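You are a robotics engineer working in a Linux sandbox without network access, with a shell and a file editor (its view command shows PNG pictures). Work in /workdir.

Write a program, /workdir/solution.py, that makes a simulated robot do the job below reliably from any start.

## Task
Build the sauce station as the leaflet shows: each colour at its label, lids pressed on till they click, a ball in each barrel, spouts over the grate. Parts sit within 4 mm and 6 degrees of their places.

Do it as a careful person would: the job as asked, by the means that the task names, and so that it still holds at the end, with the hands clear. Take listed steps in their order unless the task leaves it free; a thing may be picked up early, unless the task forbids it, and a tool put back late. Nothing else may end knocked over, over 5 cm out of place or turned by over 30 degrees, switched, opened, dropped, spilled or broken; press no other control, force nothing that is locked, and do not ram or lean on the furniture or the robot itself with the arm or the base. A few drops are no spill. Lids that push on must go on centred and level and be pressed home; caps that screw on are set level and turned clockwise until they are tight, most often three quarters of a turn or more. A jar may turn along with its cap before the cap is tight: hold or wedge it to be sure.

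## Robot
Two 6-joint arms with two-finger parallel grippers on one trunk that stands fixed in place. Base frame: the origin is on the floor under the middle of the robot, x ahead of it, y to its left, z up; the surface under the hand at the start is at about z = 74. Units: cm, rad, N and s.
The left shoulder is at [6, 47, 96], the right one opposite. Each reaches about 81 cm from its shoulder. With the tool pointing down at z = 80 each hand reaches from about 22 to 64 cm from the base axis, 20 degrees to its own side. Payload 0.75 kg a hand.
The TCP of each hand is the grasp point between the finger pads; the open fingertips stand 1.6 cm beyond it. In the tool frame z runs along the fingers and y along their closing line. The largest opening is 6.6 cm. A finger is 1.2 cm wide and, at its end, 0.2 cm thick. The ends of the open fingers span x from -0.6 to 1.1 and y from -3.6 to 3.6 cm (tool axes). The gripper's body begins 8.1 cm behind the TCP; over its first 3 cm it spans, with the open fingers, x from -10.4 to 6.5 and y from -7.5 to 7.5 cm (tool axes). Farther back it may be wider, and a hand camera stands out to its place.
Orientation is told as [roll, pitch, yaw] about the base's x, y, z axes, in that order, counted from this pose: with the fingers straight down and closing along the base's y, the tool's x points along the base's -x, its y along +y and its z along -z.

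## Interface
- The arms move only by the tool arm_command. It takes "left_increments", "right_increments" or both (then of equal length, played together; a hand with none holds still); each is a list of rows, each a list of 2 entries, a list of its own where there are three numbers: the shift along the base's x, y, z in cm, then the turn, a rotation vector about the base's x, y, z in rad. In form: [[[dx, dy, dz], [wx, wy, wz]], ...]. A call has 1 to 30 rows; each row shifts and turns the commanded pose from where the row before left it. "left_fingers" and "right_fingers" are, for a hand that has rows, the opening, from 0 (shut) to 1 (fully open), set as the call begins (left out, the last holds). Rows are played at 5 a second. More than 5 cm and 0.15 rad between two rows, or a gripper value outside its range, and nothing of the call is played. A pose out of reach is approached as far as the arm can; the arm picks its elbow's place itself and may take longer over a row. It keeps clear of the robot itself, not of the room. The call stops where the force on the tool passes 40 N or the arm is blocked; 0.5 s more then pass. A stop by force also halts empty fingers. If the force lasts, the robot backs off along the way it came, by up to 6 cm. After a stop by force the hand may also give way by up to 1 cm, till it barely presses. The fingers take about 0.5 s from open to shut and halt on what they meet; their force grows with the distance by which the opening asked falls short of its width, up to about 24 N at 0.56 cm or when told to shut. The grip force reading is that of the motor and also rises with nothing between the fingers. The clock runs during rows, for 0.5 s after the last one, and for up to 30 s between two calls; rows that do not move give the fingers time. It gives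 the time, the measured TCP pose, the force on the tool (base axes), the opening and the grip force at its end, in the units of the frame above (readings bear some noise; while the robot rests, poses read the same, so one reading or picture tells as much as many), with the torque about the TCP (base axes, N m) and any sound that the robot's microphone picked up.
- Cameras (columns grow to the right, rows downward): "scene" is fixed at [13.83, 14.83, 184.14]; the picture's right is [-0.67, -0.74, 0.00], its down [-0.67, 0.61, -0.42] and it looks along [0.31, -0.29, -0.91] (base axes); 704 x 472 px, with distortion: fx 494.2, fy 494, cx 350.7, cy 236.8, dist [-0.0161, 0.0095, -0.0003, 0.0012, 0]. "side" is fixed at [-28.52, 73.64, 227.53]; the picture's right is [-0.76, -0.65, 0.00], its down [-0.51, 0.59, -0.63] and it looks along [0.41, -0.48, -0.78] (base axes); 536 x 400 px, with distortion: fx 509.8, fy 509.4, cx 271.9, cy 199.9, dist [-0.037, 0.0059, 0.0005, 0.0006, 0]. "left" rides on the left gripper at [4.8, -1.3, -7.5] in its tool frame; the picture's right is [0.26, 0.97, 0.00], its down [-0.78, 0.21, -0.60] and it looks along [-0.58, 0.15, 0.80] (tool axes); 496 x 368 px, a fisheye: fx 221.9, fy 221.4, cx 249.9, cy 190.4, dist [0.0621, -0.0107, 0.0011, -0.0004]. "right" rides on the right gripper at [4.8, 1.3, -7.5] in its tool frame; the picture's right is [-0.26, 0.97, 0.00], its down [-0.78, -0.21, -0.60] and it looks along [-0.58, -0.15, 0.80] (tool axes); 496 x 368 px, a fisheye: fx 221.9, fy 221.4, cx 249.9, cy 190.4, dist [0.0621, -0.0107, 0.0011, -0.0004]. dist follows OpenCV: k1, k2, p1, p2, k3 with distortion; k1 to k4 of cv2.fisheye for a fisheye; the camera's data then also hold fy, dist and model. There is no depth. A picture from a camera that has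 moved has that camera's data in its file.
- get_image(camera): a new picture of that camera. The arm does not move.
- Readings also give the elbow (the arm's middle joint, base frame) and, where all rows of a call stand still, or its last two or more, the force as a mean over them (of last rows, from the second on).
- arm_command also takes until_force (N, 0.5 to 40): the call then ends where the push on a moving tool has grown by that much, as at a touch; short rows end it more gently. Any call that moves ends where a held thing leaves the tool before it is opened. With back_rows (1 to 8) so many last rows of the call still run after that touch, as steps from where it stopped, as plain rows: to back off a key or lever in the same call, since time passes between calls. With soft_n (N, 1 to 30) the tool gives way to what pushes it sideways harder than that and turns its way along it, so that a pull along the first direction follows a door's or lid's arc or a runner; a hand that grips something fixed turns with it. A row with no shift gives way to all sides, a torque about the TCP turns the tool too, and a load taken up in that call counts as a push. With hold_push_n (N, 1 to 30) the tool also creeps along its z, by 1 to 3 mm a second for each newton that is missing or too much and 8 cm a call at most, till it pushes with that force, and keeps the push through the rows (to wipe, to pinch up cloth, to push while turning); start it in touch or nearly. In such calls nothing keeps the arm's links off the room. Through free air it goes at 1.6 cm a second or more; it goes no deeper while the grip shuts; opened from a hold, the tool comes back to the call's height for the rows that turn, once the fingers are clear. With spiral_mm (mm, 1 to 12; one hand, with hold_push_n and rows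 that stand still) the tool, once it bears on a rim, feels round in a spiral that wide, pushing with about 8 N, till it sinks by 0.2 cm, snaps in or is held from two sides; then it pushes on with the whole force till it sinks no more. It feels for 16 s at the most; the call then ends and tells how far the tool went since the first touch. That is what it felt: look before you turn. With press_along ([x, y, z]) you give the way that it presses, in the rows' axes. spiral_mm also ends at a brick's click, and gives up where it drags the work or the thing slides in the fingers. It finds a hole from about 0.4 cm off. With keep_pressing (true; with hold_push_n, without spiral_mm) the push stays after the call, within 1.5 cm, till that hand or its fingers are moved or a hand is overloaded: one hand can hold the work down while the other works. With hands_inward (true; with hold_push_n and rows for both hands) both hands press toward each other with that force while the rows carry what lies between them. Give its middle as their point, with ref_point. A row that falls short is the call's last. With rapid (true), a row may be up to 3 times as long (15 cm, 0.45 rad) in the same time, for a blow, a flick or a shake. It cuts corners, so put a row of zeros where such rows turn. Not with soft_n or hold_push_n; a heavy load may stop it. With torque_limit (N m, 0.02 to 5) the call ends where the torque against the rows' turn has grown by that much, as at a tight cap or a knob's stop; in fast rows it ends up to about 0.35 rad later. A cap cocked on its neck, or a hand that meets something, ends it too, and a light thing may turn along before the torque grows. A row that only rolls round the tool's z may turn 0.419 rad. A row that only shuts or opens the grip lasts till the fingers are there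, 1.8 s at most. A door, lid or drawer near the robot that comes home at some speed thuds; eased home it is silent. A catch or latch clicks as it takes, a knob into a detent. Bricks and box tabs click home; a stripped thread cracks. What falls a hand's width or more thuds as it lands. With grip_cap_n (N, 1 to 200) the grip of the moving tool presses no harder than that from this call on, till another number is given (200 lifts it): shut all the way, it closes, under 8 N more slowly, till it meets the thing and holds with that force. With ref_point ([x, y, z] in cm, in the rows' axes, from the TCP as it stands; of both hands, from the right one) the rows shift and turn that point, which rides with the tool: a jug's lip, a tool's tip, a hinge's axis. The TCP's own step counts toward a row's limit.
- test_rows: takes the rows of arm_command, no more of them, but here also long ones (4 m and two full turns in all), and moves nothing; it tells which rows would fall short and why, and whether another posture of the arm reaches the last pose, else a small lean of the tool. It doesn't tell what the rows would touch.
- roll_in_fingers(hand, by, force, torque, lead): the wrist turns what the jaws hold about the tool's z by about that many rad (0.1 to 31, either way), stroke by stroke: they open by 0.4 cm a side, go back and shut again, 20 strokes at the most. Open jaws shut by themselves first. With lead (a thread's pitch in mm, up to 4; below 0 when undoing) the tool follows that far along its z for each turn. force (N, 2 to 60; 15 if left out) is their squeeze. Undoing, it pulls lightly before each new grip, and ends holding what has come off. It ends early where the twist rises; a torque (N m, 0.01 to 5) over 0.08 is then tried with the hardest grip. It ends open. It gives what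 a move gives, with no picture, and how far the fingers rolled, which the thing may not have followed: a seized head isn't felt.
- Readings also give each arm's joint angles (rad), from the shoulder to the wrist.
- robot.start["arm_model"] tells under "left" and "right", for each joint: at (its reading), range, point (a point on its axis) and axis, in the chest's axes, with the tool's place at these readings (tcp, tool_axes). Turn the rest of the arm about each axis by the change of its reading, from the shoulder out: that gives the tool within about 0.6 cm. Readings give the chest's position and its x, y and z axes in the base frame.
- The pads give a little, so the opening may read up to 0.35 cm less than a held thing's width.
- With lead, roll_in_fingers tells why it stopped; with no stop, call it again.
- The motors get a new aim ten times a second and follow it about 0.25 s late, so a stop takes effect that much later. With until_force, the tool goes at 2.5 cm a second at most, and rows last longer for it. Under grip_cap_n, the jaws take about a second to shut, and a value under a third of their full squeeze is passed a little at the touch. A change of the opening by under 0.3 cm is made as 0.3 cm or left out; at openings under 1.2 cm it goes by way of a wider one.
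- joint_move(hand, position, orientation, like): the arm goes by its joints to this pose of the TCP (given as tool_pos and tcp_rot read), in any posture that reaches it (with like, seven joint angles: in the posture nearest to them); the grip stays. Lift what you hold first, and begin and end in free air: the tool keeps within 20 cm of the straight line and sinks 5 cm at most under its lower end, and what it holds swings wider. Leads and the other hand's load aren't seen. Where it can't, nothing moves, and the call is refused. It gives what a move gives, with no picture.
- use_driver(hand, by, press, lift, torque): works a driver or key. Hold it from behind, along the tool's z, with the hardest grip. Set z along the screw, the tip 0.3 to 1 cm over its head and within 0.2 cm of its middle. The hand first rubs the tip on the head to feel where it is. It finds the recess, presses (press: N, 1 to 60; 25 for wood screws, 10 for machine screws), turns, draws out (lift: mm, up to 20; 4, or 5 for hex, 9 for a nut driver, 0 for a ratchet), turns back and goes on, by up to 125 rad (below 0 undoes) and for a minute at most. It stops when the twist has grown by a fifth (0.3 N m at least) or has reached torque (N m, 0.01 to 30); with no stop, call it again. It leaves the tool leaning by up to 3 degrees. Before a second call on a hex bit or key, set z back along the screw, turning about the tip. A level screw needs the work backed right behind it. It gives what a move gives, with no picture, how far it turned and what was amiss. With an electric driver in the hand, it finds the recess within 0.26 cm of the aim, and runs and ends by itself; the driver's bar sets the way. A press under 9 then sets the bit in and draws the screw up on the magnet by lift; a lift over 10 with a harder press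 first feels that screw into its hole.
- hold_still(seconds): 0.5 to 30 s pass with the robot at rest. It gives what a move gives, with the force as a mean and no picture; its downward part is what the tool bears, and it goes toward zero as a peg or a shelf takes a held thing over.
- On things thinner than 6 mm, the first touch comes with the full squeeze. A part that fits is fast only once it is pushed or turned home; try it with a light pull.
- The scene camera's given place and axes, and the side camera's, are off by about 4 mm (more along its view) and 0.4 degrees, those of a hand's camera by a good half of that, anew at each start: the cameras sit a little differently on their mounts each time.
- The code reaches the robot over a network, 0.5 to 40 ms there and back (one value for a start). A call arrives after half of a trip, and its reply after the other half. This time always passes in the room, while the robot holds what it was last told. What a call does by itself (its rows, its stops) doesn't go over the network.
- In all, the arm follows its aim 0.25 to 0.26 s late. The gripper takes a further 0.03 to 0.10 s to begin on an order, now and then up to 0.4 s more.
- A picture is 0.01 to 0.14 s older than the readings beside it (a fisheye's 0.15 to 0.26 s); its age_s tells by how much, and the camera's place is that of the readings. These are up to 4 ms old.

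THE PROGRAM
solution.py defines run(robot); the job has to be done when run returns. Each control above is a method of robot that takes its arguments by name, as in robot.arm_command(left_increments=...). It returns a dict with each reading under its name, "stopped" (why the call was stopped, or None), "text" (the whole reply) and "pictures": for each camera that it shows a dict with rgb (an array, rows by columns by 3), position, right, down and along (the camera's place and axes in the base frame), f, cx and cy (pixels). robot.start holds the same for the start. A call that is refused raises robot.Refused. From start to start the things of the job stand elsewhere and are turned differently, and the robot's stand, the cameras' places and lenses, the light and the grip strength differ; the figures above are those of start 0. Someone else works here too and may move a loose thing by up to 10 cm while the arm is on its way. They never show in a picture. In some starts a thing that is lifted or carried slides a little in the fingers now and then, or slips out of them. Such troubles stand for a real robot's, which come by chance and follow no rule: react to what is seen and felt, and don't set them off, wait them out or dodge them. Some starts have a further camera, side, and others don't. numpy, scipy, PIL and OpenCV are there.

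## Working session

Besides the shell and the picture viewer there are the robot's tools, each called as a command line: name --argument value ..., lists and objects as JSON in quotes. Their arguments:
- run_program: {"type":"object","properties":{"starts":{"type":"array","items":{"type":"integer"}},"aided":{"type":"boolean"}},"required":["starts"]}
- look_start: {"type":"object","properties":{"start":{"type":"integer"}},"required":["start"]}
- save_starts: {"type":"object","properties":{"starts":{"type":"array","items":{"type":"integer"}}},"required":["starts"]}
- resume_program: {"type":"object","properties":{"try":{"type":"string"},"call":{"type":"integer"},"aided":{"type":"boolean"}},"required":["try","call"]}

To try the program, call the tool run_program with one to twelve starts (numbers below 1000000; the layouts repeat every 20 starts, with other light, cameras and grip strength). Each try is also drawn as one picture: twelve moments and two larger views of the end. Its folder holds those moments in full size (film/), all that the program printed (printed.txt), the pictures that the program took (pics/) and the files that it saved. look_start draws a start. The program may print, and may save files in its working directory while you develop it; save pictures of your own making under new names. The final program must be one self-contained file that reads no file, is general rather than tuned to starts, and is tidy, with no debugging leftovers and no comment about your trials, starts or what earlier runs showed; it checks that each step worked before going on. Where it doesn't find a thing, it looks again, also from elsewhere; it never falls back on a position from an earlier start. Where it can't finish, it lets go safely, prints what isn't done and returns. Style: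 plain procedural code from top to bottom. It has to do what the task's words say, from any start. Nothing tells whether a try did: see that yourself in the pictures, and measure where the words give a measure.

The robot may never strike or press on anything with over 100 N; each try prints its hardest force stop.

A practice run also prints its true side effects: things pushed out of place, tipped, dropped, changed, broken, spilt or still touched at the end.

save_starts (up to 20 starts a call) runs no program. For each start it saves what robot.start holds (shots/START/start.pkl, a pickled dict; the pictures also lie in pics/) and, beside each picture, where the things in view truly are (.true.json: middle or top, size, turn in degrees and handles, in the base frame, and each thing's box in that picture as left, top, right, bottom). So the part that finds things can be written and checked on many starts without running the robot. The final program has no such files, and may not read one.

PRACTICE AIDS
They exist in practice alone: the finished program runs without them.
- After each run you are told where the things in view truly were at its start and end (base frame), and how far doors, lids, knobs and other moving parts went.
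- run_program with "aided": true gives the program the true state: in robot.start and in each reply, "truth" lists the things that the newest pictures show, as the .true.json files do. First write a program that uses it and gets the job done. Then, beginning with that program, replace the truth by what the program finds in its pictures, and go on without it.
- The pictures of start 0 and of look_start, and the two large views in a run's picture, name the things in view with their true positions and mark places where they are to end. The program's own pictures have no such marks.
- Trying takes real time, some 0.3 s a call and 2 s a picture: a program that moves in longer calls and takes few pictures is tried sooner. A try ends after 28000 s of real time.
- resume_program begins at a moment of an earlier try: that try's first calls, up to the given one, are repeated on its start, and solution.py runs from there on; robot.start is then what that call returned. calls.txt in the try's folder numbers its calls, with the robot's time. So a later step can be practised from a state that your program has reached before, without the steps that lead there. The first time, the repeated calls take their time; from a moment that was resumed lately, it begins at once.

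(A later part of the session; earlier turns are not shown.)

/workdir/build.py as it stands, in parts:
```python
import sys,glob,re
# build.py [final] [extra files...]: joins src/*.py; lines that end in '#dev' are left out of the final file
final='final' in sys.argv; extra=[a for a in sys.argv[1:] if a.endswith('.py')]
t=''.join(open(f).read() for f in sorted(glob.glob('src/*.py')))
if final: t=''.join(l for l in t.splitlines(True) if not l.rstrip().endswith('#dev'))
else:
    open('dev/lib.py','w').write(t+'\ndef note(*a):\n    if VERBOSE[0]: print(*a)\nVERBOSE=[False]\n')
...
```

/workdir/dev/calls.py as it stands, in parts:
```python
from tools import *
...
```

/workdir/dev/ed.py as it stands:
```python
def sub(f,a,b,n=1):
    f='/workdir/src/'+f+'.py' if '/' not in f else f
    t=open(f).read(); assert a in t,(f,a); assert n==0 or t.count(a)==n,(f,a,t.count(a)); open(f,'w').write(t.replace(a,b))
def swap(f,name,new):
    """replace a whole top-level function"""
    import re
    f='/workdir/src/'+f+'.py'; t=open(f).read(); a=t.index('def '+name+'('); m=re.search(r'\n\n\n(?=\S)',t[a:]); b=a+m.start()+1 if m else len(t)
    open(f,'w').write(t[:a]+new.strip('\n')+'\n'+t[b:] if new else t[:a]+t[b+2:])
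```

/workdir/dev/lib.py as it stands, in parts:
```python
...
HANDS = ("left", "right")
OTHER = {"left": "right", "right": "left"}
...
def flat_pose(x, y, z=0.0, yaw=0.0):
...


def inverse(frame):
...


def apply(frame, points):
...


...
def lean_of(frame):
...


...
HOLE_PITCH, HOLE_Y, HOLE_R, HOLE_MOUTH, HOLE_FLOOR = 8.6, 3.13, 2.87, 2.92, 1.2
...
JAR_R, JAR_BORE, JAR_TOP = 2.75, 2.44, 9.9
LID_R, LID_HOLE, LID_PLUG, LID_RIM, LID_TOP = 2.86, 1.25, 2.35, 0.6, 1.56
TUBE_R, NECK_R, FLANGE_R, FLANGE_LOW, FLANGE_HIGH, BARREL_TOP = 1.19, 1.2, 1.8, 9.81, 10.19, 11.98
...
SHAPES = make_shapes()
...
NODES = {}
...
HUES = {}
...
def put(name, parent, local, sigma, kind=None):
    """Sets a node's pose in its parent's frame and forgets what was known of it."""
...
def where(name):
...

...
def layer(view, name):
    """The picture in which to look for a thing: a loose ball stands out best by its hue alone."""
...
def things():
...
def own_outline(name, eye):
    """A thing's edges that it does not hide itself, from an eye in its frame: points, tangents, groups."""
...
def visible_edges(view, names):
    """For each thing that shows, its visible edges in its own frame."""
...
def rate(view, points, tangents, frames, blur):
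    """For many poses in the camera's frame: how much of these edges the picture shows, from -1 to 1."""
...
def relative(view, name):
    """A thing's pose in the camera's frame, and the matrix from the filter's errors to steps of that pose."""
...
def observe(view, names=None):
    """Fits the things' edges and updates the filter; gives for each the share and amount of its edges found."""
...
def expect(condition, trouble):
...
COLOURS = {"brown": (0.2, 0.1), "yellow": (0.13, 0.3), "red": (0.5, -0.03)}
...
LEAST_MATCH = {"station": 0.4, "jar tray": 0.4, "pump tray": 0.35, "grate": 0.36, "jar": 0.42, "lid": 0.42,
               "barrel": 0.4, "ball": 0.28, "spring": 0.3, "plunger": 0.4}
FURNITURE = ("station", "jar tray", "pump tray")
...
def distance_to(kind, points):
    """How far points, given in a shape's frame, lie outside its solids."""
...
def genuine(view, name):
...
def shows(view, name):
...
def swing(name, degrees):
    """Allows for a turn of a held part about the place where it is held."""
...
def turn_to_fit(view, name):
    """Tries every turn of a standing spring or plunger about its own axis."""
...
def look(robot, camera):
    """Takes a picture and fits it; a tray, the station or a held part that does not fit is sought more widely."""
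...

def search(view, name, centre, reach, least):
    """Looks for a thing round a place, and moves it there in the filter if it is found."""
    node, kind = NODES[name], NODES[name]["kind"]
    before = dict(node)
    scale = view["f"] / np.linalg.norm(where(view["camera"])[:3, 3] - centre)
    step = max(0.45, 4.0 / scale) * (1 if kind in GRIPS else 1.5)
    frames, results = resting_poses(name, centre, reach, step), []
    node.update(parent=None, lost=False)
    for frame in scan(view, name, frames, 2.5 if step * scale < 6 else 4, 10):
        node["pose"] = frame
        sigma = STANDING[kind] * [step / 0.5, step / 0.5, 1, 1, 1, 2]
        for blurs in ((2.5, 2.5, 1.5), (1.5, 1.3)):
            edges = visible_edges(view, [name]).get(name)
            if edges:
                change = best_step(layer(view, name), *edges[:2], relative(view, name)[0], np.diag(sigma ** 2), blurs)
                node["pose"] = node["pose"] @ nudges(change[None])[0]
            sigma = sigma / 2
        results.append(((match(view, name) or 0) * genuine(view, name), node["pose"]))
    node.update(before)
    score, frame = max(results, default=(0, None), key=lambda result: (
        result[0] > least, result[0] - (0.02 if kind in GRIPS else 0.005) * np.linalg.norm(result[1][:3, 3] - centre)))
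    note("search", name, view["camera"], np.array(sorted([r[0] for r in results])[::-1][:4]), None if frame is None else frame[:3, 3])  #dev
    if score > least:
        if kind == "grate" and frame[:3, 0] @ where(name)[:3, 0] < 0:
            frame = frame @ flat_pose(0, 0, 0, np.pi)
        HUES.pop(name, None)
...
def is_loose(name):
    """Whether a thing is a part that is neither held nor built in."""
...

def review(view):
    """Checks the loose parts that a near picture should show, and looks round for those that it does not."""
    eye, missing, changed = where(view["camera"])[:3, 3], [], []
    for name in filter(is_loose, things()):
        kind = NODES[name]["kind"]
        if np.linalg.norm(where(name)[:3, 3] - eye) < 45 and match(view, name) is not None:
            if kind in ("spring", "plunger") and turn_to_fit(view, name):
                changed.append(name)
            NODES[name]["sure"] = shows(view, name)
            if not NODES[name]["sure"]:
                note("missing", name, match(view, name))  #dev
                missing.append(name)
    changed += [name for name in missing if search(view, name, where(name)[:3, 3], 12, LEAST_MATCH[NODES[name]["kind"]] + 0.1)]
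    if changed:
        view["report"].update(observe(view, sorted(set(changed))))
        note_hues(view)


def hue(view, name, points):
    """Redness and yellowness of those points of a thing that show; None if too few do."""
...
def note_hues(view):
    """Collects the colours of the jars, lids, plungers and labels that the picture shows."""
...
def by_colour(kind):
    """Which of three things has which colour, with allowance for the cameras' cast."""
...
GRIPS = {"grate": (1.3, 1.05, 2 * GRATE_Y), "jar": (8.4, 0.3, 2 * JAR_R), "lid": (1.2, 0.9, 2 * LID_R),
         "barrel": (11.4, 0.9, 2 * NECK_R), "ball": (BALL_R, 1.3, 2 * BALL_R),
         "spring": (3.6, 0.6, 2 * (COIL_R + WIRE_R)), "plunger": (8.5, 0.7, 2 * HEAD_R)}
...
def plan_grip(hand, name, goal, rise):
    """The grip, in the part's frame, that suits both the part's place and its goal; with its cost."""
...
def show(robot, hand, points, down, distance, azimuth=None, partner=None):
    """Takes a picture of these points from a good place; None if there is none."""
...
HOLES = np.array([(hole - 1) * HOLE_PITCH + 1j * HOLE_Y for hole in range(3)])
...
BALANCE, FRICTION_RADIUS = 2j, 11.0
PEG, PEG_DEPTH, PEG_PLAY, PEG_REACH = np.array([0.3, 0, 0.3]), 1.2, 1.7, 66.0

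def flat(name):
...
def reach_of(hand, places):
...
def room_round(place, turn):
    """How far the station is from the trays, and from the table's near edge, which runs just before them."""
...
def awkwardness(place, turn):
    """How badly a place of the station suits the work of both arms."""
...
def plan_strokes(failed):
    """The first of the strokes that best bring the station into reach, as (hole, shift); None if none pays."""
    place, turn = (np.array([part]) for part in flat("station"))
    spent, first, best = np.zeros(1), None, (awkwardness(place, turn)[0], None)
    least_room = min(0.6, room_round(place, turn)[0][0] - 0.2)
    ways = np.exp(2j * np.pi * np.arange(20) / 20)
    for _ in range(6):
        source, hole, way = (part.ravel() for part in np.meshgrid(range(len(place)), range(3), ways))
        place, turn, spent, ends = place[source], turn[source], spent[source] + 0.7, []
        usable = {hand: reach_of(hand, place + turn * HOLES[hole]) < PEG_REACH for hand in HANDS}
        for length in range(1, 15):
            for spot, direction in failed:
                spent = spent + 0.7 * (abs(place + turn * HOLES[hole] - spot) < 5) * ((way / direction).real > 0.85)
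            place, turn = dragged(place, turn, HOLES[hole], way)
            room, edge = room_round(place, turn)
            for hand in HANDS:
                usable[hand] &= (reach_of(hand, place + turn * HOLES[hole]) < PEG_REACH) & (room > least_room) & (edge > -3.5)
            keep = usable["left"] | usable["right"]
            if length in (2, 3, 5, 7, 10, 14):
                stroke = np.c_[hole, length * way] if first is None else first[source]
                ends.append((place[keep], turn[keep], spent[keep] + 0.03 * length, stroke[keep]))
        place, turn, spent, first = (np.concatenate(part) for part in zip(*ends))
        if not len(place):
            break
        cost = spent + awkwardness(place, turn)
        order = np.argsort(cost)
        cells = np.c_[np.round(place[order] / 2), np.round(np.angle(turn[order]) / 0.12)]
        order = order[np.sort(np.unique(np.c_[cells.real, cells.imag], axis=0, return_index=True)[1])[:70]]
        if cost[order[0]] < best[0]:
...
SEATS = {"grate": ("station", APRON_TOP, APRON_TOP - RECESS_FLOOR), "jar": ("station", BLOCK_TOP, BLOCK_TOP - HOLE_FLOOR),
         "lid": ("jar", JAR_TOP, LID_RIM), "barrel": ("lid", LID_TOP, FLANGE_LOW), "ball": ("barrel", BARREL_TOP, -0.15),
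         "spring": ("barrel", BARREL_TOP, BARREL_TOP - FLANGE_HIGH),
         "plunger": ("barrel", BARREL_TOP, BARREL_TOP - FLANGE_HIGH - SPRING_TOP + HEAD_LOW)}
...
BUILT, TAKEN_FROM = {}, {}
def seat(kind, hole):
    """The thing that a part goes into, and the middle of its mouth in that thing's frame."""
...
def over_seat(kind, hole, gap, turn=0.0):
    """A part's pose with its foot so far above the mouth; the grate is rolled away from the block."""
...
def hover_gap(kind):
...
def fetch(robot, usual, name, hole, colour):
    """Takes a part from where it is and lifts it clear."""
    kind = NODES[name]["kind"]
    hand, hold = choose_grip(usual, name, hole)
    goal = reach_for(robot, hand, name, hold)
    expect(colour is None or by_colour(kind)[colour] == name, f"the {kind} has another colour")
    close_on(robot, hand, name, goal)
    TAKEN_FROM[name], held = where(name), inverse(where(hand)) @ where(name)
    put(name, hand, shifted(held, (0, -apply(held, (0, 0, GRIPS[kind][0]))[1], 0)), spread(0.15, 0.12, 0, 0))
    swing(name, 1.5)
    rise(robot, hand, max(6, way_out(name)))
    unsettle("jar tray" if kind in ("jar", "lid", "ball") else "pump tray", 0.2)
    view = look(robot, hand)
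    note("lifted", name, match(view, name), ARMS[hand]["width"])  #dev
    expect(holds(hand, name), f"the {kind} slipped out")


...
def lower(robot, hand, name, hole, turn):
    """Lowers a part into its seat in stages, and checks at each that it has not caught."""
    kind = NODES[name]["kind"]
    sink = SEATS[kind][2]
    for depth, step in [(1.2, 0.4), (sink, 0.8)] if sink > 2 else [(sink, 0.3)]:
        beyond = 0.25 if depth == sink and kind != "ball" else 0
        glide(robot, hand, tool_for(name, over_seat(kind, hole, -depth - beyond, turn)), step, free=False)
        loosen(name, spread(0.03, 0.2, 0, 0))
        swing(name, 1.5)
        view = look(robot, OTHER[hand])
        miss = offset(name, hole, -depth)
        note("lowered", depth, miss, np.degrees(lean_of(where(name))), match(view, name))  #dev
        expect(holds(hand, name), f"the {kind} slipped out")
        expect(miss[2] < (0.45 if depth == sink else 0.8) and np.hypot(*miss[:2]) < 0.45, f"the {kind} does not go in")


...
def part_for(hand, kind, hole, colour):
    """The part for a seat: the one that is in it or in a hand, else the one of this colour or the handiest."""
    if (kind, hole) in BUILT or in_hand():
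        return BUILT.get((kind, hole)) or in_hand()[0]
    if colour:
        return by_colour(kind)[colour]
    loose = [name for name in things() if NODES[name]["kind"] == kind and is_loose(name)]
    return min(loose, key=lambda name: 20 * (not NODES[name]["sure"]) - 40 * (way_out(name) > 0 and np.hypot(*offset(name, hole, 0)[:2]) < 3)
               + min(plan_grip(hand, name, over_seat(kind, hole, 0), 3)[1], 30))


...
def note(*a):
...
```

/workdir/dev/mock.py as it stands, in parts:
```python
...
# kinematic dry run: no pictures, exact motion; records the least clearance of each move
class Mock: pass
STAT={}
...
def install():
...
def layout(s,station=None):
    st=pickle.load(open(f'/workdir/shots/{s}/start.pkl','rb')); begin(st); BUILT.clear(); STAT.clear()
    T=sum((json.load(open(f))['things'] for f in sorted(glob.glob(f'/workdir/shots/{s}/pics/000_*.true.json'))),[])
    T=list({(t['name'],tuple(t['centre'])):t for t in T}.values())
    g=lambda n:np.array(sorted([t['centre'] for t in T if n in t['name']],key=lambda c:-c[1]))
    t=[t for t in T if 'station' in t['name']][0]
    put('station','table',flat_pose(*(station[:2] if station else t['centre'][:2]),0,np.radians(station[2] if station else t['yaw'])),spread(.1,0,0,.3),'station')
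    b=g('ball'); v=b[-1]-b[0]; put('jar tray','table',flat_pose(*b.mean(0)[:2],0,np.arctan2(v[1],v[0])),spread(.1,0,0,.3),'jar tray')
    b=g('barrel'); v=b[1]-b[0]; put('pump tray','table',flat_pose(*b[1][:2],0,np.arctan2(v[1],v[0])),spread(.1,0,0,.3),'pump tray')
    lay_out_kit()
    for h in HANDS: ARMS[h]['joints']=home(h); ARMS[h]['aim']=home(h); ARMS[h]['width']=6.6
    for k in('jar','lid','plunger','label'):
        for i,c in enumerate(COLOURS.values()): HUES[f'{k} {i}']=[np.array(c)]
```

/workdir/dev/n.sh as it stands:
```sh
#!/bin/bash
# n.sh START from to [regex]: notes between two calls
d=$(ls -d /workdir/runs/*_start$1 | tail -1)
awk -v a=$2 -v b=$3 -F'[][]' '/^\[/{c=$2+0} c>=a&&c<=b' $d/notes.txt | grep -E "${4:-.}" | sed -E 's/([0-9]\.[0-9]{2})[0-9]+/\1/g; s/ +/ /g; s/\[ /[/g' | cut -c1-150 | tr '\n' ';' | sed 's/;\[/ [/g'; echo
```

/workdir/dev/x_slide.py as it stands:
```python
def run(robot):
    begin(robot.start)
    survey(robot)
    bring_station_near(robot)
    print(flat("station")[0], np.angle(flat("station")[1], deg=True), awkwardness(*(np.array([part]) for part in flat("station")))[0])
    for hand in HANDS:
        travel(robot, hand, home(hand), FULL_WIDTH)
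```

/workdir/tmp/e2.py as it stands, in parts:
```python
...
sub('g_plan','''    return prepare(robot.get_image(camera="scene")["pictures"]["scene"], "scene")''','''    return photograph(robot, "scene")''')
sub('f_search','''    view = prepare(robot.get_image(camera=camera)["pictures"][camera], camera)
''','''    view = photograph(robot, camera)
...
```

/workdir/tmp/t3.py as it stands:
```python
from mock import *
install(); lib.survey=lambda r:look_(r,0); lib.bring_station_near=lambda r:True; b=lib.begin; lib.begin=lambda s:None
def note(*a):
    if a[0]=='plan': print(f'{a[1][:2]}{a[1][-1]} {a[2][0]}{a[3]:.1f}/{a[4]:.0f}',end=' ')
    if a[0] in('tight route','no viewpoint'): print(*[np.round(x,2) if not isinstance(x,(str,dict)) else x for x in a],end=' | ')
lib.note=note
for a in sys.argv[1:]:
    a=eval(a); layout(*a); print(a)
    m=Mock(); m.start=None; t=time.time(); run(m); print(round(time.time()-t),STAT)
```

View /workdir/tmp/a.png

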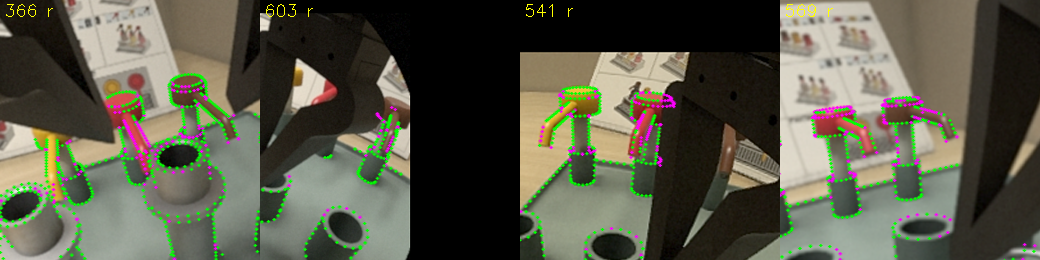

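```bash
cd /workdir; dev/n.sh 128 90 280 'align|lowered|MISH|placed|plan |place ' | sed 's/align//g; s/\[[0-9.None]*, [0-9.None]*\]//g' | cut -c1-2600; ./py dev/calls.py 128 106 114 'yellow sauce jar' | cut -c1-170;  ./py dev/calls.py 128 106 114 'brown sauce jar' | grep pic;  ./py dev/calls.py 128 106 114 'red sauce jar' | grep pic
```

```text
[95]  [0.05 0.36 0.9 ] [-0.74 0.26 -0.08]   [102]  [0.08 0.04 0.18] [-0.19 -0.31 -0.15]   [109]  [-0.02 -0.06 0.31] [0.46 -0.28 -0.12]   [111] lowered 1.2 [0. 0.01 -0.22] 0.39 0.62 [113] lowered 5.36 [-0.37 -0.48 0.13] 3.27 0.76 [113] MISHAP jar 1 the jar does not go in [115] place jar 1 2 0.01 [120]  [0.5 0.49 1.54] [-2.36 1.93 0.14]   [128]  [0.04 -0.1 -0.26] [0.35 -0.01 -0.07]   [132]  [-0. -0. -0.1] [0.09 0.2 0.34]   [134] lowered 1.2 [-0.15 0. -0.32] 0.61 0.61 [136] lowered 5.36 [-0.37 -0.41 -0.01] 3.61 0.69 [136] MISHAP jar 1 the jar does not go in [138] place jar 1 2 0.02 [143]  [0.22 0.31 1.19] [-2.45 2.22 -0.33]   [150]  [0.02 -0.02 0.02] [0.28 0.14 0.03]   [152] lowered 1.2 [-0.14 -0.05 -0.31] 0.2 0.59 [154] lowered 5.36 [-0.28 -0.42 0.01] 3.24 0.69 [154] MISHAP jar 1 the jar does not go in [165] plan jar 1 left 4.02 40. [175] place jar 1 2 0.01 [181]  [-0.04 0.03 0.98] [-0.41 -0.07 0.08]   [188]  [0.13 -0.04 0.13] [0.37 -0.06 0.05]   [194]  [0.02 -0.05 -0.04] [0.64 -0.46 -0.25]   [196] lowered 1.2 [-0.36 -0.36 -0.05] 3.2 0.61 [196] MISHAP jar 1 the jar does not go in [208] plan jar 1 left 4.34 35. [211] MISHAP jar 1 the jar is not where it was [213] plan jar 1 left 4.17 35. [225] place jar 1 2 0.72 [231]  [-0.07 0.13 0.93] [0.04 -0. -0.01]   [238]  [0.11 0.14 -0.19] [0.01 -0.32 -0.35]   [245]  [0.15 -0.09 -0.05] [0.36 -0.08 -0.01]   [252]  [-0.01 -0. -0.17] [-0.15 -0.32 -0.14]   [254] lowered 1.2 [-0.32 -0.36 0.03] 3.01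 0.62 [254] MISHAP jar 1 the jar does not go in [256] place jar 1 2 0.74 [262]  [0.21 0.06 1.92] [-1.62 1.7 0.18]   [266]  [0.22 -0.13 -0.65] [1.81 0.77 -0.19]   [273]  [0.17 -0.27 0.57] [0.71 0.21 -0.09]   [277]  [0.01 -0.05 0.13] [-0.13 0.17 0.29]   [279] lowered 1.2 [0.09 0.04 -0.27] 0.75 0.54;
106 arm_c l 3 sum [-0.12  0.11 -0.16] t 222.8 pos [43.46, -11.72, 90.63] q [ 1.01  0.88  0.85 -0.06  0.7   0.22] F [  9 -15  -2] w 5.33 32.4  
107 arm_c l 3 sum [ 0.   -0.01  0.01] t 223.9 pos [43.45, -11.71, 90.66] q [ 1.01  0.88  0.85 -0.06  0.7   0.22] F [  8 -14  -3] w 5.33 32.8  
108 pic [([54.0, 34.3, 79.4], 0)]
109 pic [([54.0, 34.3, 79.4], 0)]
110 arm_c l 8 sum [ 0.12  0.02 -5.21] t 226.6 pos [43.53, -11.73, 88.63] q [ 1.01  0.9   0.88 -0.07  0.64  0.23] F [ 1 -2  2] w 5.33 33.4  
111 pic [([54.0, 34.3, 79.4], 0)]
112 arm_c l 8 sum [ 0.04  0.04 -4.3 ] t 229.2 pos [43.54, -11.77, 84.7] q [ 1.02  0.95  0.92 -0.09  0.55  0.25] F [0 1 7] w 5.33 32.5  
113 pic [([54.0, 34.3, 79.4], 0)]
114 arm_c l 11 sum [-0.05 -0.21 11.46] t 232.3 pos [43.55, -11.7, 92.05] q [ 1.02  0.86  0.85 -0.07  0.7   0.22] F [ 0  0 -6] w 5.33 33.0  
108 pic [([54.3, 16.9, 79.4], 0)]
109 pic [([54.3, 16.9, 79.4], 0)]
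111 pic [([54.3, 16.9, 79.4], 0)]
113 pic [([54.3, 16.9, 79.4], 0)]
108 pic [([43.2, -11.7, 86.2], 0)]
109 pic [([43.2, -11.7, 86.2], 0)]
111 pic [([43.2, -11.6, 84.2], 2)]
113 pic [([43.2, -11.6, 80.2], 1)]
```

```bash
cd /workdir; ./py dev/see.py 128 3 340 113:jar_1:6.5:7+ 113:jar_1:6.5:7 196:jar_1:7:5+
```

```text
(no output)
```

View /workdir/tmp/a.png

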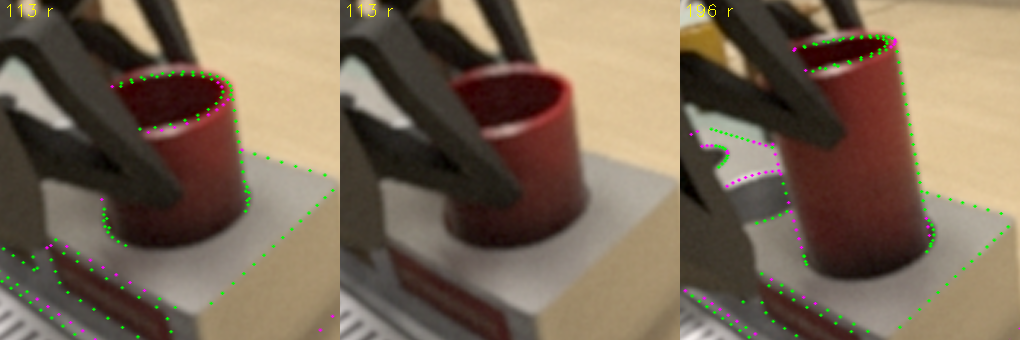

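```bash
cd /workdir; for s in 121 124 131 132; do grep -B2 "does not go in" runs/015_start$s/notes.txt | grep -E "lowered|MISH" | sed -E 's/ +/ /g' | cut -c1-70 | tr '\n' ';'; echo; done; grep -h "lowered" runs/015*/notes.txt | sed 's/[][]/ /g' | awk '{k=$3; n[k]++; z[k]=z[k]" "$6; } END{for(k in n) print k, z[k]}' | python3 -c "
import sys,numpy as np
for l in sys.stdin:
    a=l.split(); v=np.array(a[1:],float); print(a[0],len(v),np.percentile(v,[0,10,50,90,100]).round(2))"; dev/n.sh 125 0 50 'dragged|station|slid|plan|failed'
```

```text
[113] lowered 1.2 [-0.24 -0.22 -0.32] 2.94 0.68;[115] lowered 5.36 [-0.32 -0.48 0.07] 1.75 0.75;[115] MISHAP jar 1 the jar does not go in;[206] lowered 1.2 [-0.25 -0.17 0.2 ] 2.12 0.6;[208] lowered 5.36 [-0.26 -0.39 0.24] 1.52 0.68;[208] MISHAP jar 2 the jar does not go in;
[230] lowered 1.2 [-0.31 -0.45 0.14] 2.82 0.53;[230] MISHAP jar 2 the jar does not go in;
[117] lowered 1.2 [-0.42 -0.45 0. ] 2.87 0.63;[117] MISHAP jar 1 the jar does not go in;[270] lowered 0.6 [ 0.25 -0.15 0.75] 0.95 0.54;[270] MISHAP lid 2 the lid does not go in;[579] lowered 1.79 [ 0.92 -0.36 -0.44] 26.59 0.32;[579] MISHAP spring 0 the spring does not go in;
[639] lowered 1.2 [0.07 0.29 0.95] 1.63 0.54;[639] MISHAP plunger 2 the plunger does not go in;
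4.97 32 [0.   0.05 0.13 0.27 0.3 ]
0.6 34 [0.09 0.15 0.24 0.3  0.75]
1.2 108 [-0.52 -0.27 -0.03  0.2   0.95]
1.79 34 [-0.44 -0.24  0.08  0.18  0.28]
0.23 11 [-0.31 -0.3  -0.24 -0.02  0.14]
9.81 33 [-0.06 -0.01  0.05  0.19  0.23]
5.36 38 [-0.1  -0.08  0.04  0.17  0.34]
-0.15 33 [-0.32 -0.11 -0.03  0.16  0.38]
[6] search station scene camera [0.79 0.79 0.79 0.79] [56.85 -3.83 74. ] [19] station 0.79 (57.1-3.1j) -89.94 [29] dragged right 2 (-3+0j) 0.3 [-2.38 -0.2 1.11] (55.9-2.9j) -95.97 [32] station 0.8 (56.2-3.3j) -95.59 [42] dragged right 2 (-3+0j) 0 [-2.36 -0.12 0.79] (54.8-3.2j) -101.4 [45] station 0.8 (54.8-3.6j) -101.19 [45] slid 18.55 [45] plan grate right inf 20.05 [45] plan grate left inf 20.05 [49] plan grate right inf 20.05 [49] plan grate left inf 20.05;
```

```bash
cd /workdir; cat > tmp/e3.py <<'EOF'
import sys; sys.path.insert(0,'dev')
from ed import *
sub('h_slide','PEG, PEG_DEPTH, PEG_PLAY, PEG_REACH = np.array([0.3, 0, 0.3]), 1.2, 1.7, 66.0','PEG, PEG_DEPTH, PEG_PLAY, EASY_REACH, PEG_REACH = np.array([0.3, 0, 0.3]), 1.2, 1.7, 65.0, 70.5')
sub('h_slide','''        usable = {hand: reach_of(hand, place + turn * HOLES[hole]) < PEG_REACH for hand in HANDS}
''','''        needed, usable = {hand: reach_of(hand, place + turn * HOLES[hole]) for hand in HANDS}, True
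''')
sub('h_slide','''            for hand in HANDS:
                usable[hand] &= (reach_of(hand, place + turn * HOLES[hole]) < PEG_REACH) & (room > least_room) & (edge > -3.5)
            keep = usable["left"] | usable["right"]
''','''            needed = {hand: np.maximum(needed[hand], reach_of(hand, place + turn * HOLES[hole])) for hand in HANDS}
            reach, usable = np.minimum(*needed.values()), usable & (room > least_room) & (edge > -3.5)
            keep, effort = usable & (reach < PEG_REACH), 0.03 * length + 0.3 * np.maximum(reach - EASY_REACH, 0)
''')
sub('h_slide','spent[keep] + 0.03 * length','(spent + effort)[keep]')
swap('f_search','match','''
def match(view, name, share=0.3):
    """How well the picture shows a thing where it is believed to be; None if less than this share of it could show."""
    edges = visible_edges(view, [name]).get(name)
    frame = relative(view, name)[0]
    if edges is None or len(edges[0]) < share * min(200, len(own_outline(name, inverse(frame)[:3, 3])[0])):
        return None
    return float(rate(layer(view, name), *edges[:2], frame[None], 1.3)[0])
''')
sub('f_search','''def search(view, name, centre, reach, least):''','''def has_room(name):
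    """Whether a thing keeps out of the parts that are known to be where they are believed."""
    solids = SHAPES[NODES[name]["kind"]]["cylinders"].reshape(-1, 5) if name not in FURNITURE else np.zeros((0, 5))
    core = apply(where(name), np.c_[solids[:, :2], solids[:, 3:].mean(1)])
    return all((distance_to(NODES[other]["kind"], apply(inverse(where(other)), core)) > 0.5 * solids[:, 2]).all()
               for other in things() if other != name and NODES[other]["kind"] in GRIPS and NODES[other]["sure"])


def search(view, name, centre, reach, least):''')
sub('f_search','results.append(((match(view, name) or 0) * genuine(view, name), node["pose"]))','results.append(((match(view, name, 0.55) or 0) * genuine(view, name) * has_room(name), node["pose"]))')
swap('f_search','review','''
def review(view):
    """Checks the loose parts that a near picture should show, and looks round for those of which it shows nothing."""
    eye, missing, changed = where(view["camera"])[:3, 3], [], []
    for name in filter(is_loose, things()):
        if np.linalg.norm(where(name)[:3, 3] - eye) < 45 and match(view, name) is not None:
            if NODES[name]["kind"] in ("spring", "plunger") and turn_to_fit(view, name):
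                changed.append(name)
            if shows(view, name):
                NODES[name]["sure"] = True
            elif (match(view, name) or 0) < (0.17 if NODES[name]["sure"] else 0.3):
                note("missing", name, match(view, name))  #dev
                NODES[name]["sure"] = False
                missing.append(name)
    changed += [name for name in missing if search(view, name, where(name)[:3, 3], 12, LEAST_MATCH[NODES[name]["kind"]] + 0.1)]
    if changed:
        view["report"].update(observe(view, sorted(set(changed))))
        note_hues(view)
''')
sub('i_job','''        swing(name, 1.5)
        view = look(robot, OTHER[hand])''','''        swing(name, 0.5)
        view = look(robot, OTHER[hand])''')
sub('i_job','''np.hypot(*miss[:2]) < 0.45, f"the {kind} does not go in")''','''np.hypot(*miss[:2]) < (0.9 if sink > 1 else 0.45),
               f"the {kind} does not go in")''')
sub('i_job','''        return by_colour(kind)[colour]
''','''        expect(is_loose(by_colour(kind)[colour]), f"there is no {colour} {kind} left")
        return by_colour(kind)[colour]
''')
EOF
python tmp/e3.py; python build.py dev/x_slide.py; dev/n.sh 131 560 600 'align|lower|astray|MISH|placed|grip|lifted'
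```

```text
[562] at grip [0.01 -0.06 -0.03] [563] grip spring 3.25 [565] lifted spring 0 0.46 3.25 [568] astray left {'spring 0': 0.13} 0.04 [571] astray left {'spring 0': 0.29} 0.12 [572] astray right {'spring 0': 0.26} 0.16 [572] align [-0.27 0.2 1.57] [6.13 -12.59 1.81] [0.21, 0.42] [0.63, None] [576] astray left {'spring 0': 0.14} 0.13 [577] align [0.02 0.07 -0.09] [-0.07 0.23 0.33] [0.14, 0.45] [0.63, None] [579] astray left {'spring 0': 0.16} 0.16 [579] lowered 1.79 [0.92 -0.36 -0.44] 26.59 0.32 [579] MISHAP spring 0 the spring does not go in [584] astray left {'spring 0': 0.29} 0.13 [587] align [0.08 0.03 1.4 ] [-1.67 -0.92 -0.24] [0.38, 0.37] [0.58, None] [591] align [-0.05 -0.02 -0.21] [0.35 -0.18 -0.36] [0.36, 0.37] [0.55, None] [593] lowered 1.79 [0.01 0.05 -0.07] 0.66 0.41 [598] placed spring 0 [-0.03 -0.01 -0.03] 0.68 -0.86;
```

run_program --starts '[125,145]'

```text
start 125: the program ran to its end; ended at 159 s after 63 calls; force stops 0; side effects: none; picture: runs/016_start125/film.png
truly, at the start (base frame, cm): sauce station middle [57.2, -2.6, 77.3], turned -90.0 degrees; brown sauce jar middle [66.8, 18.2, 79.4], turned -89.0 degrees; pump barrel middle [55.0, -21.5, 80.4], turned -88.0 degrees; valve ball middle [47.5, 33.6, 75.2], turned -89.0 degrees; pump spring middle [47.6, -22.2, 76.6], turned -88.0 degrees; brown plunger middle [66.0, -34.4, 79.1], turned -88.0 degrees; yellow sauce jar middle [66.5, 35.6, 79.4], turned -89.0 degrees; pump barrel middle [55.2, -28.1, 80.4], turned -88.0 degrees; valve ball middle [47.7, 26.6, 75.2], turned -89.0 degrees; pump spring middle [47.7, -28.6, 76.6], turned -88.0 degrees; yellow plunger middle [65.7, -21.2, 79.1], turned -88.0 degrees; red sauce jar middle [66.7, 26.9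, 79.4], turned -89.0 degrees; pump barrel middle [55.4, -34.7, 80.4], turned -88.0 degrees; valve ball middle [47.8, 19.6, 75.2], turned -89.0 degrees; pump spring middle [47.9, -35.0, 76.6], turned -88.0 degrees; red plunger middle [65.8, -27.8, 79.1], turned -88.0 degrees
truly, at the end (base frame, cm): sauce station middle [49.1, -2.9, 77.3], turned -90.0 degrees; brown sauce jar middle [66.8, 18.2, 79.4], turned -89.0 degrees; pump barrel middle [55.0, -21.5, 80.4], turned -88.0 degrees; valve ball middle [47.5, 33.6, 75.2], turned -89.0 degrees; pump spring middle [47.6, -22.2, 76.6], turned -88.0 degrees; brown plunger middle [66.0, -34.4, 79.1], turned -88.0 degrees; yellow sauce jar middle [66.5, 35.6, 79.4], turned -89.0 degrees; pump barrel middle [55.2, -28.1, 80.4], turned -88.0 degrees; valve ball middle [47.7, 26.6, 75.2], turned -89.0 degrees; pump spring middle [47.7, -28.6, 76.6], turned -88.0 degrees; yellow plunger middle [65.7, -21.2, 79.1], turned -88.0 degrees; red sauce jar middle [66.7, 26.9, 79.4], turned -89.0 degrees; pump barrel middle [55.4, -34.7, 80.4], turned -88.0 degrees; valve ball middle [47.8, 19.6, 75.2], turned -89.0 degrees; pump spring middle [47.9, -35.0, 76.6], turned -88.0 degrees; red plunger middle [65.8, -27.8, 79.1], turned -88.0 degrees
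(49.47340384222153-3.2183833245531948j) -90.41876184814875 9.464159360812673
calls 63 real 69 cpu 12

start 145: the program ran to its end; ended at 136 s after 47 calls; force stops 0; side effects: none; picture: runs/016_start145/film.png
truly, at the start (base frame, cm): sauce station middle [57.2, -2.6, 77.3], turned -90.0 degrees; brown sauce jar middle [66.8, 18.2, 79.4], turned -89.0 degrees; pump barrel middle [55.0, -21.5, 80.4], turned -88.0 degrees; valve ball middle [47.5, 33.6, 75.2], turned -89.0 degrees; pump spring middle [47.6, -22.2, 76.6], turned -88.0 degrees; brown plunger middle [66.0, -34.4, 79.1], turned -88.0 degrees; yellow sauce jar middle [66.5, 35.6, 79.4], turned -89.0 degrees; pump barrel middle [55.2, -28.1, 80.4], turned -88.0 degrees; valve ball middle [47.7, 26.6, 75.2], turned -89.0 degrees; pump spring middle [47.7, -28.6, 76.6], turned -88.0 degrees; yellow plunger middle [65.7, -21.2, 79.1], turned -88.0 degrees; red sauce jar middle [66.7, 26.9, 79.4], turned -89.0 degrees; pump barrel middle [55.4, -34.7, 80.4], turned -88.0 degrees; valve ball middle [47.8, 19.6, 75.2], turned -89.0 degrees; pump spring middle [47.9, -35.0, 76.6], turned -88.0 degrees; red plunger middle [65.8, -27.8, 79.1], turned -88.0 degrees
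truly, at the end (base frame, cm): sauce station middle [63.6, -1.4, 77.3], turned -91.0 degrees; brown sauce jar middle [66.8, 18.2, 79.4], turned -89.0 degrees; pump barrel middle [55.0, -21.5, 80.4], turned -88.0 degrees; valve ball middle [47.5, 33.6, 75.2], turned -89.0 degrees; pump spring middle [47.6, -22.2, 76.6], turned -88.0 degrees; brown plunger middle [66.0, -34.4, 79.1], turned -88.0 degrees; yellow sauce jar middle [66.5, 35.6, 79.4], turned -89.0 degrees; pump barrel middle [55.2, -28.1, 80.4], turned -88.0 degrees; valve ball middle [47.7, 26.6, 75.2], turned -89.0 degrees; pump spring middle [47.7, -28.6, 76.6], turned -88.0 degrees; yellow plunger middle [65.7, -21.2, 79.1], turned -88.0 degrees; red sauce jar middle [66.7, 26.9, 79.4], turned -89.0 degrees; pump barrel middle [55.4, -34.7, 80.4], turned -88.0 degrees; valve ball middle [47.8, 19.6, 75.2], turned -89.0 degrees; pump spring middle [47.9, -35.0, 76.6], turned -88.0 degrees; red plunger middle [65.8, -27.8, 79.1], turned -88.0 degrees
(63.54031669046368-0.8871146537090723j) -90.71603928421526 28.689445613052236
calls 47 real 57 cpu 12
```

```bash
cd /workdir; dev/n.sh 145 0 70 'drag|station|slid|plan|failed|MISH|STOP'; dev/n.sh 125 0 70 'dragged|station|slid|plan|failed|MISH|STOP'
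```

```text
[7] search station scene camera [0.82 0.82 0.82 0.82] [56.95 -1.67 74. ] [20] station 0.8 (56.9-1.9j) -89.36 [26] drag 1.67 [0.73 -0.56 0.25] [-4. 0. 0.] [-2.3 -1.6 1.4] [27] drag 3.34 [0.57 -0.42 -0.02] [-2.02 -1.48 0. ] [-2.2 -2.4 -5.6] [28] drag 5.01 [0.4 0.04 0.13] [-0.62 -1.33 0. ] [10.5 6.9 -3.2] [29] drag 6.69 [-0.22 0.08 -0.35] [-1.39 -1.04 0. ] [4.7 3.2 -4.8] [30] drag 8.36 [0.21 0.07 -0.03] [-0.66 -0.8 0. ] [-0.6 -0.2 -3.5] [31] drag 10.03 [-0.11 -0.09 -0.6 ] [-1.05 -1.11 0. ] [-4.9 -4.4 -4.3] [32] drag 11.7 [0.03 0.07 0.25] [-0.95 -0.87 0. ] [-14.6 -11.7 1.6] [33] drag 11.7 [0.06 0.06 0.11] [-0.73 -0.67 0. ] [12. 9.8 -4.3] [34] dragged right 1 (-10+0j) 0.48 [-10.17 -0.15 -0.32] (46.8-2.1j) -89.54 [37] astray right {'station': 0.01} 0. [37] search station right camera [0.3 0.3 0.3 0.27] [57.22 -3.34 73.95] [41] search station scene camera [0.8 0.8 0.8 0.8] [63.27 -0.66 73.95] [44] station 0.75 (63.5-0.9j) -90.72 [44] slid 28.69;
[6] search station scene camera [0.79 0.79 0.79 0.79] [56.85 -3.83 74. ] [19] station 0.78 (57.1-3.1j) -89.92 [31] dragged right 1 (-10+0j) 0.48 [-6.53 -0.71 1.27] (50.8-3.7j) -90.4 [34] station 0.78 (51-4j) -90.79 [44] dragged right 1 (-2.4+1.8j) 0.48 [-1.33 0.9 0.7 ] (49.8-3.1j) -90.26 [47] station 0.79 (49.6-3.3j) -90.51 [57] dragged right 1 (-1.6+1.2j) 0.48 [-0.18 0.41 0.52] (49.5-2.9j) -90.21 [60] station 0.78 (49.5-3.2j) -90.42 [60] failed stroke [60] slid 9.46;
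```

```bash
cd /workdir; dev/n.sh 125 20 60 'drag '; ./py dev/calls.py 145 21 26 | cut -c1-140; ./py tmp/t3.py "(5,(49.5,-3.2,-90))" | cut -c1-600; ./py dev/see.py 145 3 300 20+ 23+ 37+
```

```text
[25] drag 1.67 [-0.65 -0.24 -0.99] [-4. 0. 0.] [6.8 1.9 8.1] [26] drag 3.34 [-1.06 -0.01 -1.27] [-7.71 -0.02 0. ] [2.1 -1.8 5.1] [27] drag 5.01 [-1.1 0.42 -1.26] [-11.56 1.43 0. ] [26.2 8.8 -1.5] [28] drag 6.69 [-1.62 0.53 -1.28] [-17.24 3.28 0. ] [18.7 -2.8 9.9] [29] drag 8.36 [-1.37 0.67 -1.28] [-22.05 5.62 0. ] [17.6 -7.1 12.7] [30] drag 10.03 [-1.77 0.8 -1.29] [-28.24 8.42 0. ] [30.3 -1.3 11.5] [40] drag 1.57 [0.2 -0.24 -0.13] [-3.24 2.35 0. ] [13. 6.8 -5. ] [41] drag 3.13 [-0.94 0.65 -0.33] [-6.52 4.63 0. ] [-0.4 -10.8 5. ] [42] drag 4.7 [-2.2 1.55 -0.4 ] [-14.23 10.07 0. ] [15. -9.3 5.9] [43] drag 4.7 [-1.11 1.01 -0.51] [-18.13 13.6 0. ] [24.4 -4.4 -2. ] [53] drag 1.23 [0.39 -0.45 0.19] [-3.24 2.35 0. ] [11.5 5.4 4.1] [54] drag 2.47 [-0.46 0.15 -0.34] [-4.84 2.86 0. ] [1.6 -5.6 -5.6] [55] drag 3.7 [-1.43 0.79 -0.43] [-9.85 5.61 0. ] [27.6 4.5 8.4] [56] drag 3.7 [-1.39 0.78 -0.42] [-14.71 8.34 0. ] [23.8 -3.1 7.8];
21 arm_c l 3 sum [0.47 0.15 0.55] t 69.6 pos [30.46, 49.46, 106.27] q [-0.14 -0.45  2.    0.05  1.48 -0.13] F [ 0  1 -4] w 6.6 0.0  
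22 arm_c r 14 sum [ 8.87  6.83 -4.21] t 73.0 pos [60.19, -2.22, 88.24] q [ 0.57  1.04  0.65  0.58  0.88 -0.23] F [1 1 2] w 6.6 0.1  
24 arm_c r 7 sum [-0.21 -0.16 -4.61] t 75.3 pos [59.96, -2.29, 84.09] q [ 0.57  1.09  0.7   0.63  0.82 -0.3 ] F [4 3 3] w 0.0 25.4  
25 arm_c r 8 sum [ 0.51  0.66 -1.34] t 77.5 pos [60.14, -2.16, 79.55] q [ 0.57  1.16  0.72  0.7   0.72 -0.4 ] F [18 10 -6] w 0.0 25.9  
26 arm_c r 7 sum [-2.71  0.27 -3.3 ] t 79.4 pos [57.74, -1.66, 79.07] q [ 0.59  1.16  0.68  0.64  0.85 -0.34] F [-2 -2  1] w 0.0 25.3  
(5, (49.5, -3.2, -90))
gre r11.8/5 tight route right -2.31 [4.06 1.64] {'surroundings': 0.4} | ja2 l6.2/55 tight route left -0.52 [3.86 3.9 ] {} | ja1 l3.3/40 ja0 l3.0/30 li2 l10.0/50 li1 l7.0/35 li0 l6.7/20 ba0 r4.7/45 ba1 r3.8/30 ba2 r3.4/20 ba0 l5.0/0 NO OVERHEAD
ba1 l4.3/0 ba2 l3.8/0 sp0 r2.4/45 sp1 r1.9/25 sp2 r1.6/15 pl0 rinf/0 pl0 linf/0 mishap 0 plunger 0 the plunger is out of reach
pl0 rinf/0 pl0 linf/0 mishap 0 plunger 0 the plunger is out of reach
pl0 rinf/0 pl0 linf/0 mishap 0 plunger 0 the plunger is out of reach
pl0 rinf/0 pl0 linf/0 mishap 0 plunger 0 the plunger is out of reach
pl0 rinf/0 pl0 linf/0 mishap 0 plunger 0 the plunger is out of reach
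pl0 rinf/0 pl0 linf/0 mishap 0 plunger 0 the plunger is out of reach
pl0 rinf/0 pl0 linf/0 mishap 0 plunger 0 the plunger is out of reach
pl0 rinf/0 pl0 linf/0 mishap 0 plunger 0 the plunger is out of reach
pl0 rinf/0 pl0 linf/0 mishap 0 plunger 0 the plunger is out of reach
pl0 rinf/0 pl0 linf/0 mishap 0 plunger 0 the plunger is out of reach
pl0 rinf/0 pl0 linf/0 mishap 0 plunger 0 the plunger is out of reach
pl0 rinf/0 pl0 linf/0 mishap 0 plunger 0 the plunger is out of reachTraceback (most recent call last):
  File "/workdir/dev/lib.py", line 2014, in run
    assemble(robot, hand, kind, hole, labels[hole] if kind in ("jar", "lid", "plunger") else None)
    ~~~~~~~~^^^^^^^^^^^^^^^^^^^^^^^^^^^^^^^^^^^^^^^^^^^^^^^^^^^^^^^^^^^^^^^^^^^^^^^^^^^^^^^^^^^^^^
  File "/workdir/dev/lib.py", line 1919, in assemble
    raise trouble
  File "/workdir/dev/lib.py", line 1909, in assemble
    fetch(robot, usual, name, hole, colour)
    ~~~~~^^^^^^^^^^^^^^^^^^^^^^^^^^^^^^^^^^
  File "/workdir/dev/lib.py", line 1657, in fetch
    hand, hold = choose_grip(usual, name, hole)
                 ~~~~~~~~~~~^^^^^^^^^^^^^^^^^^^
  File "/workdir/dev/lib.py", line 1606, in choose_grip
    raise Mishap(f"the {kind} is out of reach")
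lib.Mishap: the plunger is out of reach

During handling of the above exception, another exception occurred:

Traceback (most recent call last):
  File "/workdir/tmp/t3.py", line 9, in <module>
    m=Mock(); m.start=None; t=time.time(); run(m); print(round(time.time()-t),STAT)
                                           ~~~^^^
  File "/workdir/dev/lib.py", line 2019, in run
    except (Mishap, robot.Refused) as trouble:
                    ^^^^^^^^^^^^^
AttributeError: 'Mock' object has no attribute 'Refused'
```

View /workdir/tmp/a.png

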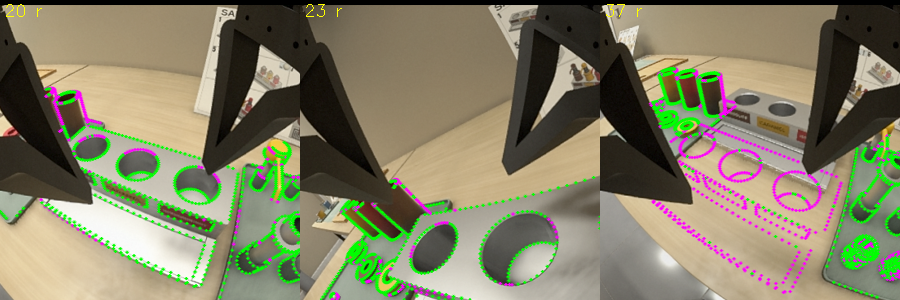

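```bash
cd /workdir; python - <<'EOF'
import sys; sys.path.insert(0,'dev')
from ed import *
sub('/workdir/dev/mock.py',"for i,c in enumerate(COLOURS.values()): HUES[f'{k} {i}']=[np.array(c)]","for i,c in enumerate(dict(jar='yrb',lid='rby',plunger='yrb',label='byr')[k]): HUES[f'{k} {i}']=[np.array({n[0]:v for n,v in COLOURS.items()}[c])]")
sub('/workdir/dev/mock.py','class Mock: pass','class Mock: Refused=KeyboardInterrupt')
EOF
cat > tmp/t23.py <<'EOF'
from mock import *
install()
def test(s,st):
    layout(s,st); out=[]
    for h in range(3):
        for kind,z in(('jar',HOLE_FLOOR),('lid',JAR_TOP-LID_RIM),('barrel',LID_TOP-FLANGE_LOW)):
            n=f'x{kind}{h}'; base,m=seat(kind,h); put(n,base,flat_pose(*(m-(0,0,SEATS[kind][2]))),np.zeros(6),kind); BUILT[kind,h]=n; NODES[n]['lost']=True
    for kind,hand in(('jar','left'),('lid','left'),('plunger','right')):
        for h,c in enumerate(COLOURS):
            g,cost=plan_grip(hand,by_colour(kind)[c],over_seat(kind,h,-SEATS[kind][2]),SEATS[kind][2]+hover_gap(kind)); out.append(f'{cost:.0f}/{np.degrees(np.pi-lean_of(g)):.0f}')
        out.append('|')
    print(s,st,' '.join(out),round(awkwardness(*(np.array([p]) for p in flat('station')))[0],1),np.round(room_round(*(np.array([p]) for p in flat('station'))),1).ravel())
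for a in sys.argv[1:]: test(*eval(a))
EOF
./py tmp/t23.py "5,(49.5,-3.2,-90)" "5,(51,-3.2,-90)" "5,(52.5,-3.2,-90)" "5,(48,-3.2,-90)" "5,(46,-3.2,-90)" "5,(49,-2.5,-82)" "5,(51,-2.5,-82)" "5,(49,-3,-98)"
```

```text
5 (49.5, -3.2, -90) 4/40 3/35 9/55 | 4/20 4/35 7/55 | 3/50 3/45 2/30 | 9.4 [2.  0.7]
5 (51, -3.2, -90) 4/40 3/40 inf/0 | 4/20 5/40 8/55 | 3/50 3/45 2/30 | 11.3 [1.9 2.2]
5 (52.5, -3.2, -90) 4/40 4/45 inf/0 | 4/25 5/40 inf/0 | 4/55 4/45 2/30 | 13.2 [1.9 3.7]
5 (48, -3.2, -90) 4/40 3/35 8/50 | 4/20 4/30 6/50 | 3/45 2/40 2/30 | 8.0 [ 2.  -0.8]
5 (46, -3.2, -90) 4/40 3/30 7/50 | 4/20 4/30 6/50 | 3/45 2/40 2/30 | 8.3 [ 2.  -2.8]
5 (49, -2.5, -82) 4/40 3/35 8/55 | 4/20 4/30 6/50 | 3/45 2/40 2/30 | 9.2 [ 1.5 -1.7]
5 (51, -2.5, -82) 4/40 3/40 inf/0 | 4/20 4/35 8/55 | 3/50 3/45 2/30 | 10.3 [1.5 0.3]
5 (49, -3, -98) 4/40 3/35 8/50 | 4/20 4/35 6/50 | 3/50 3/45 2/30 | 11.8 [ 1.3 -1.7]
```

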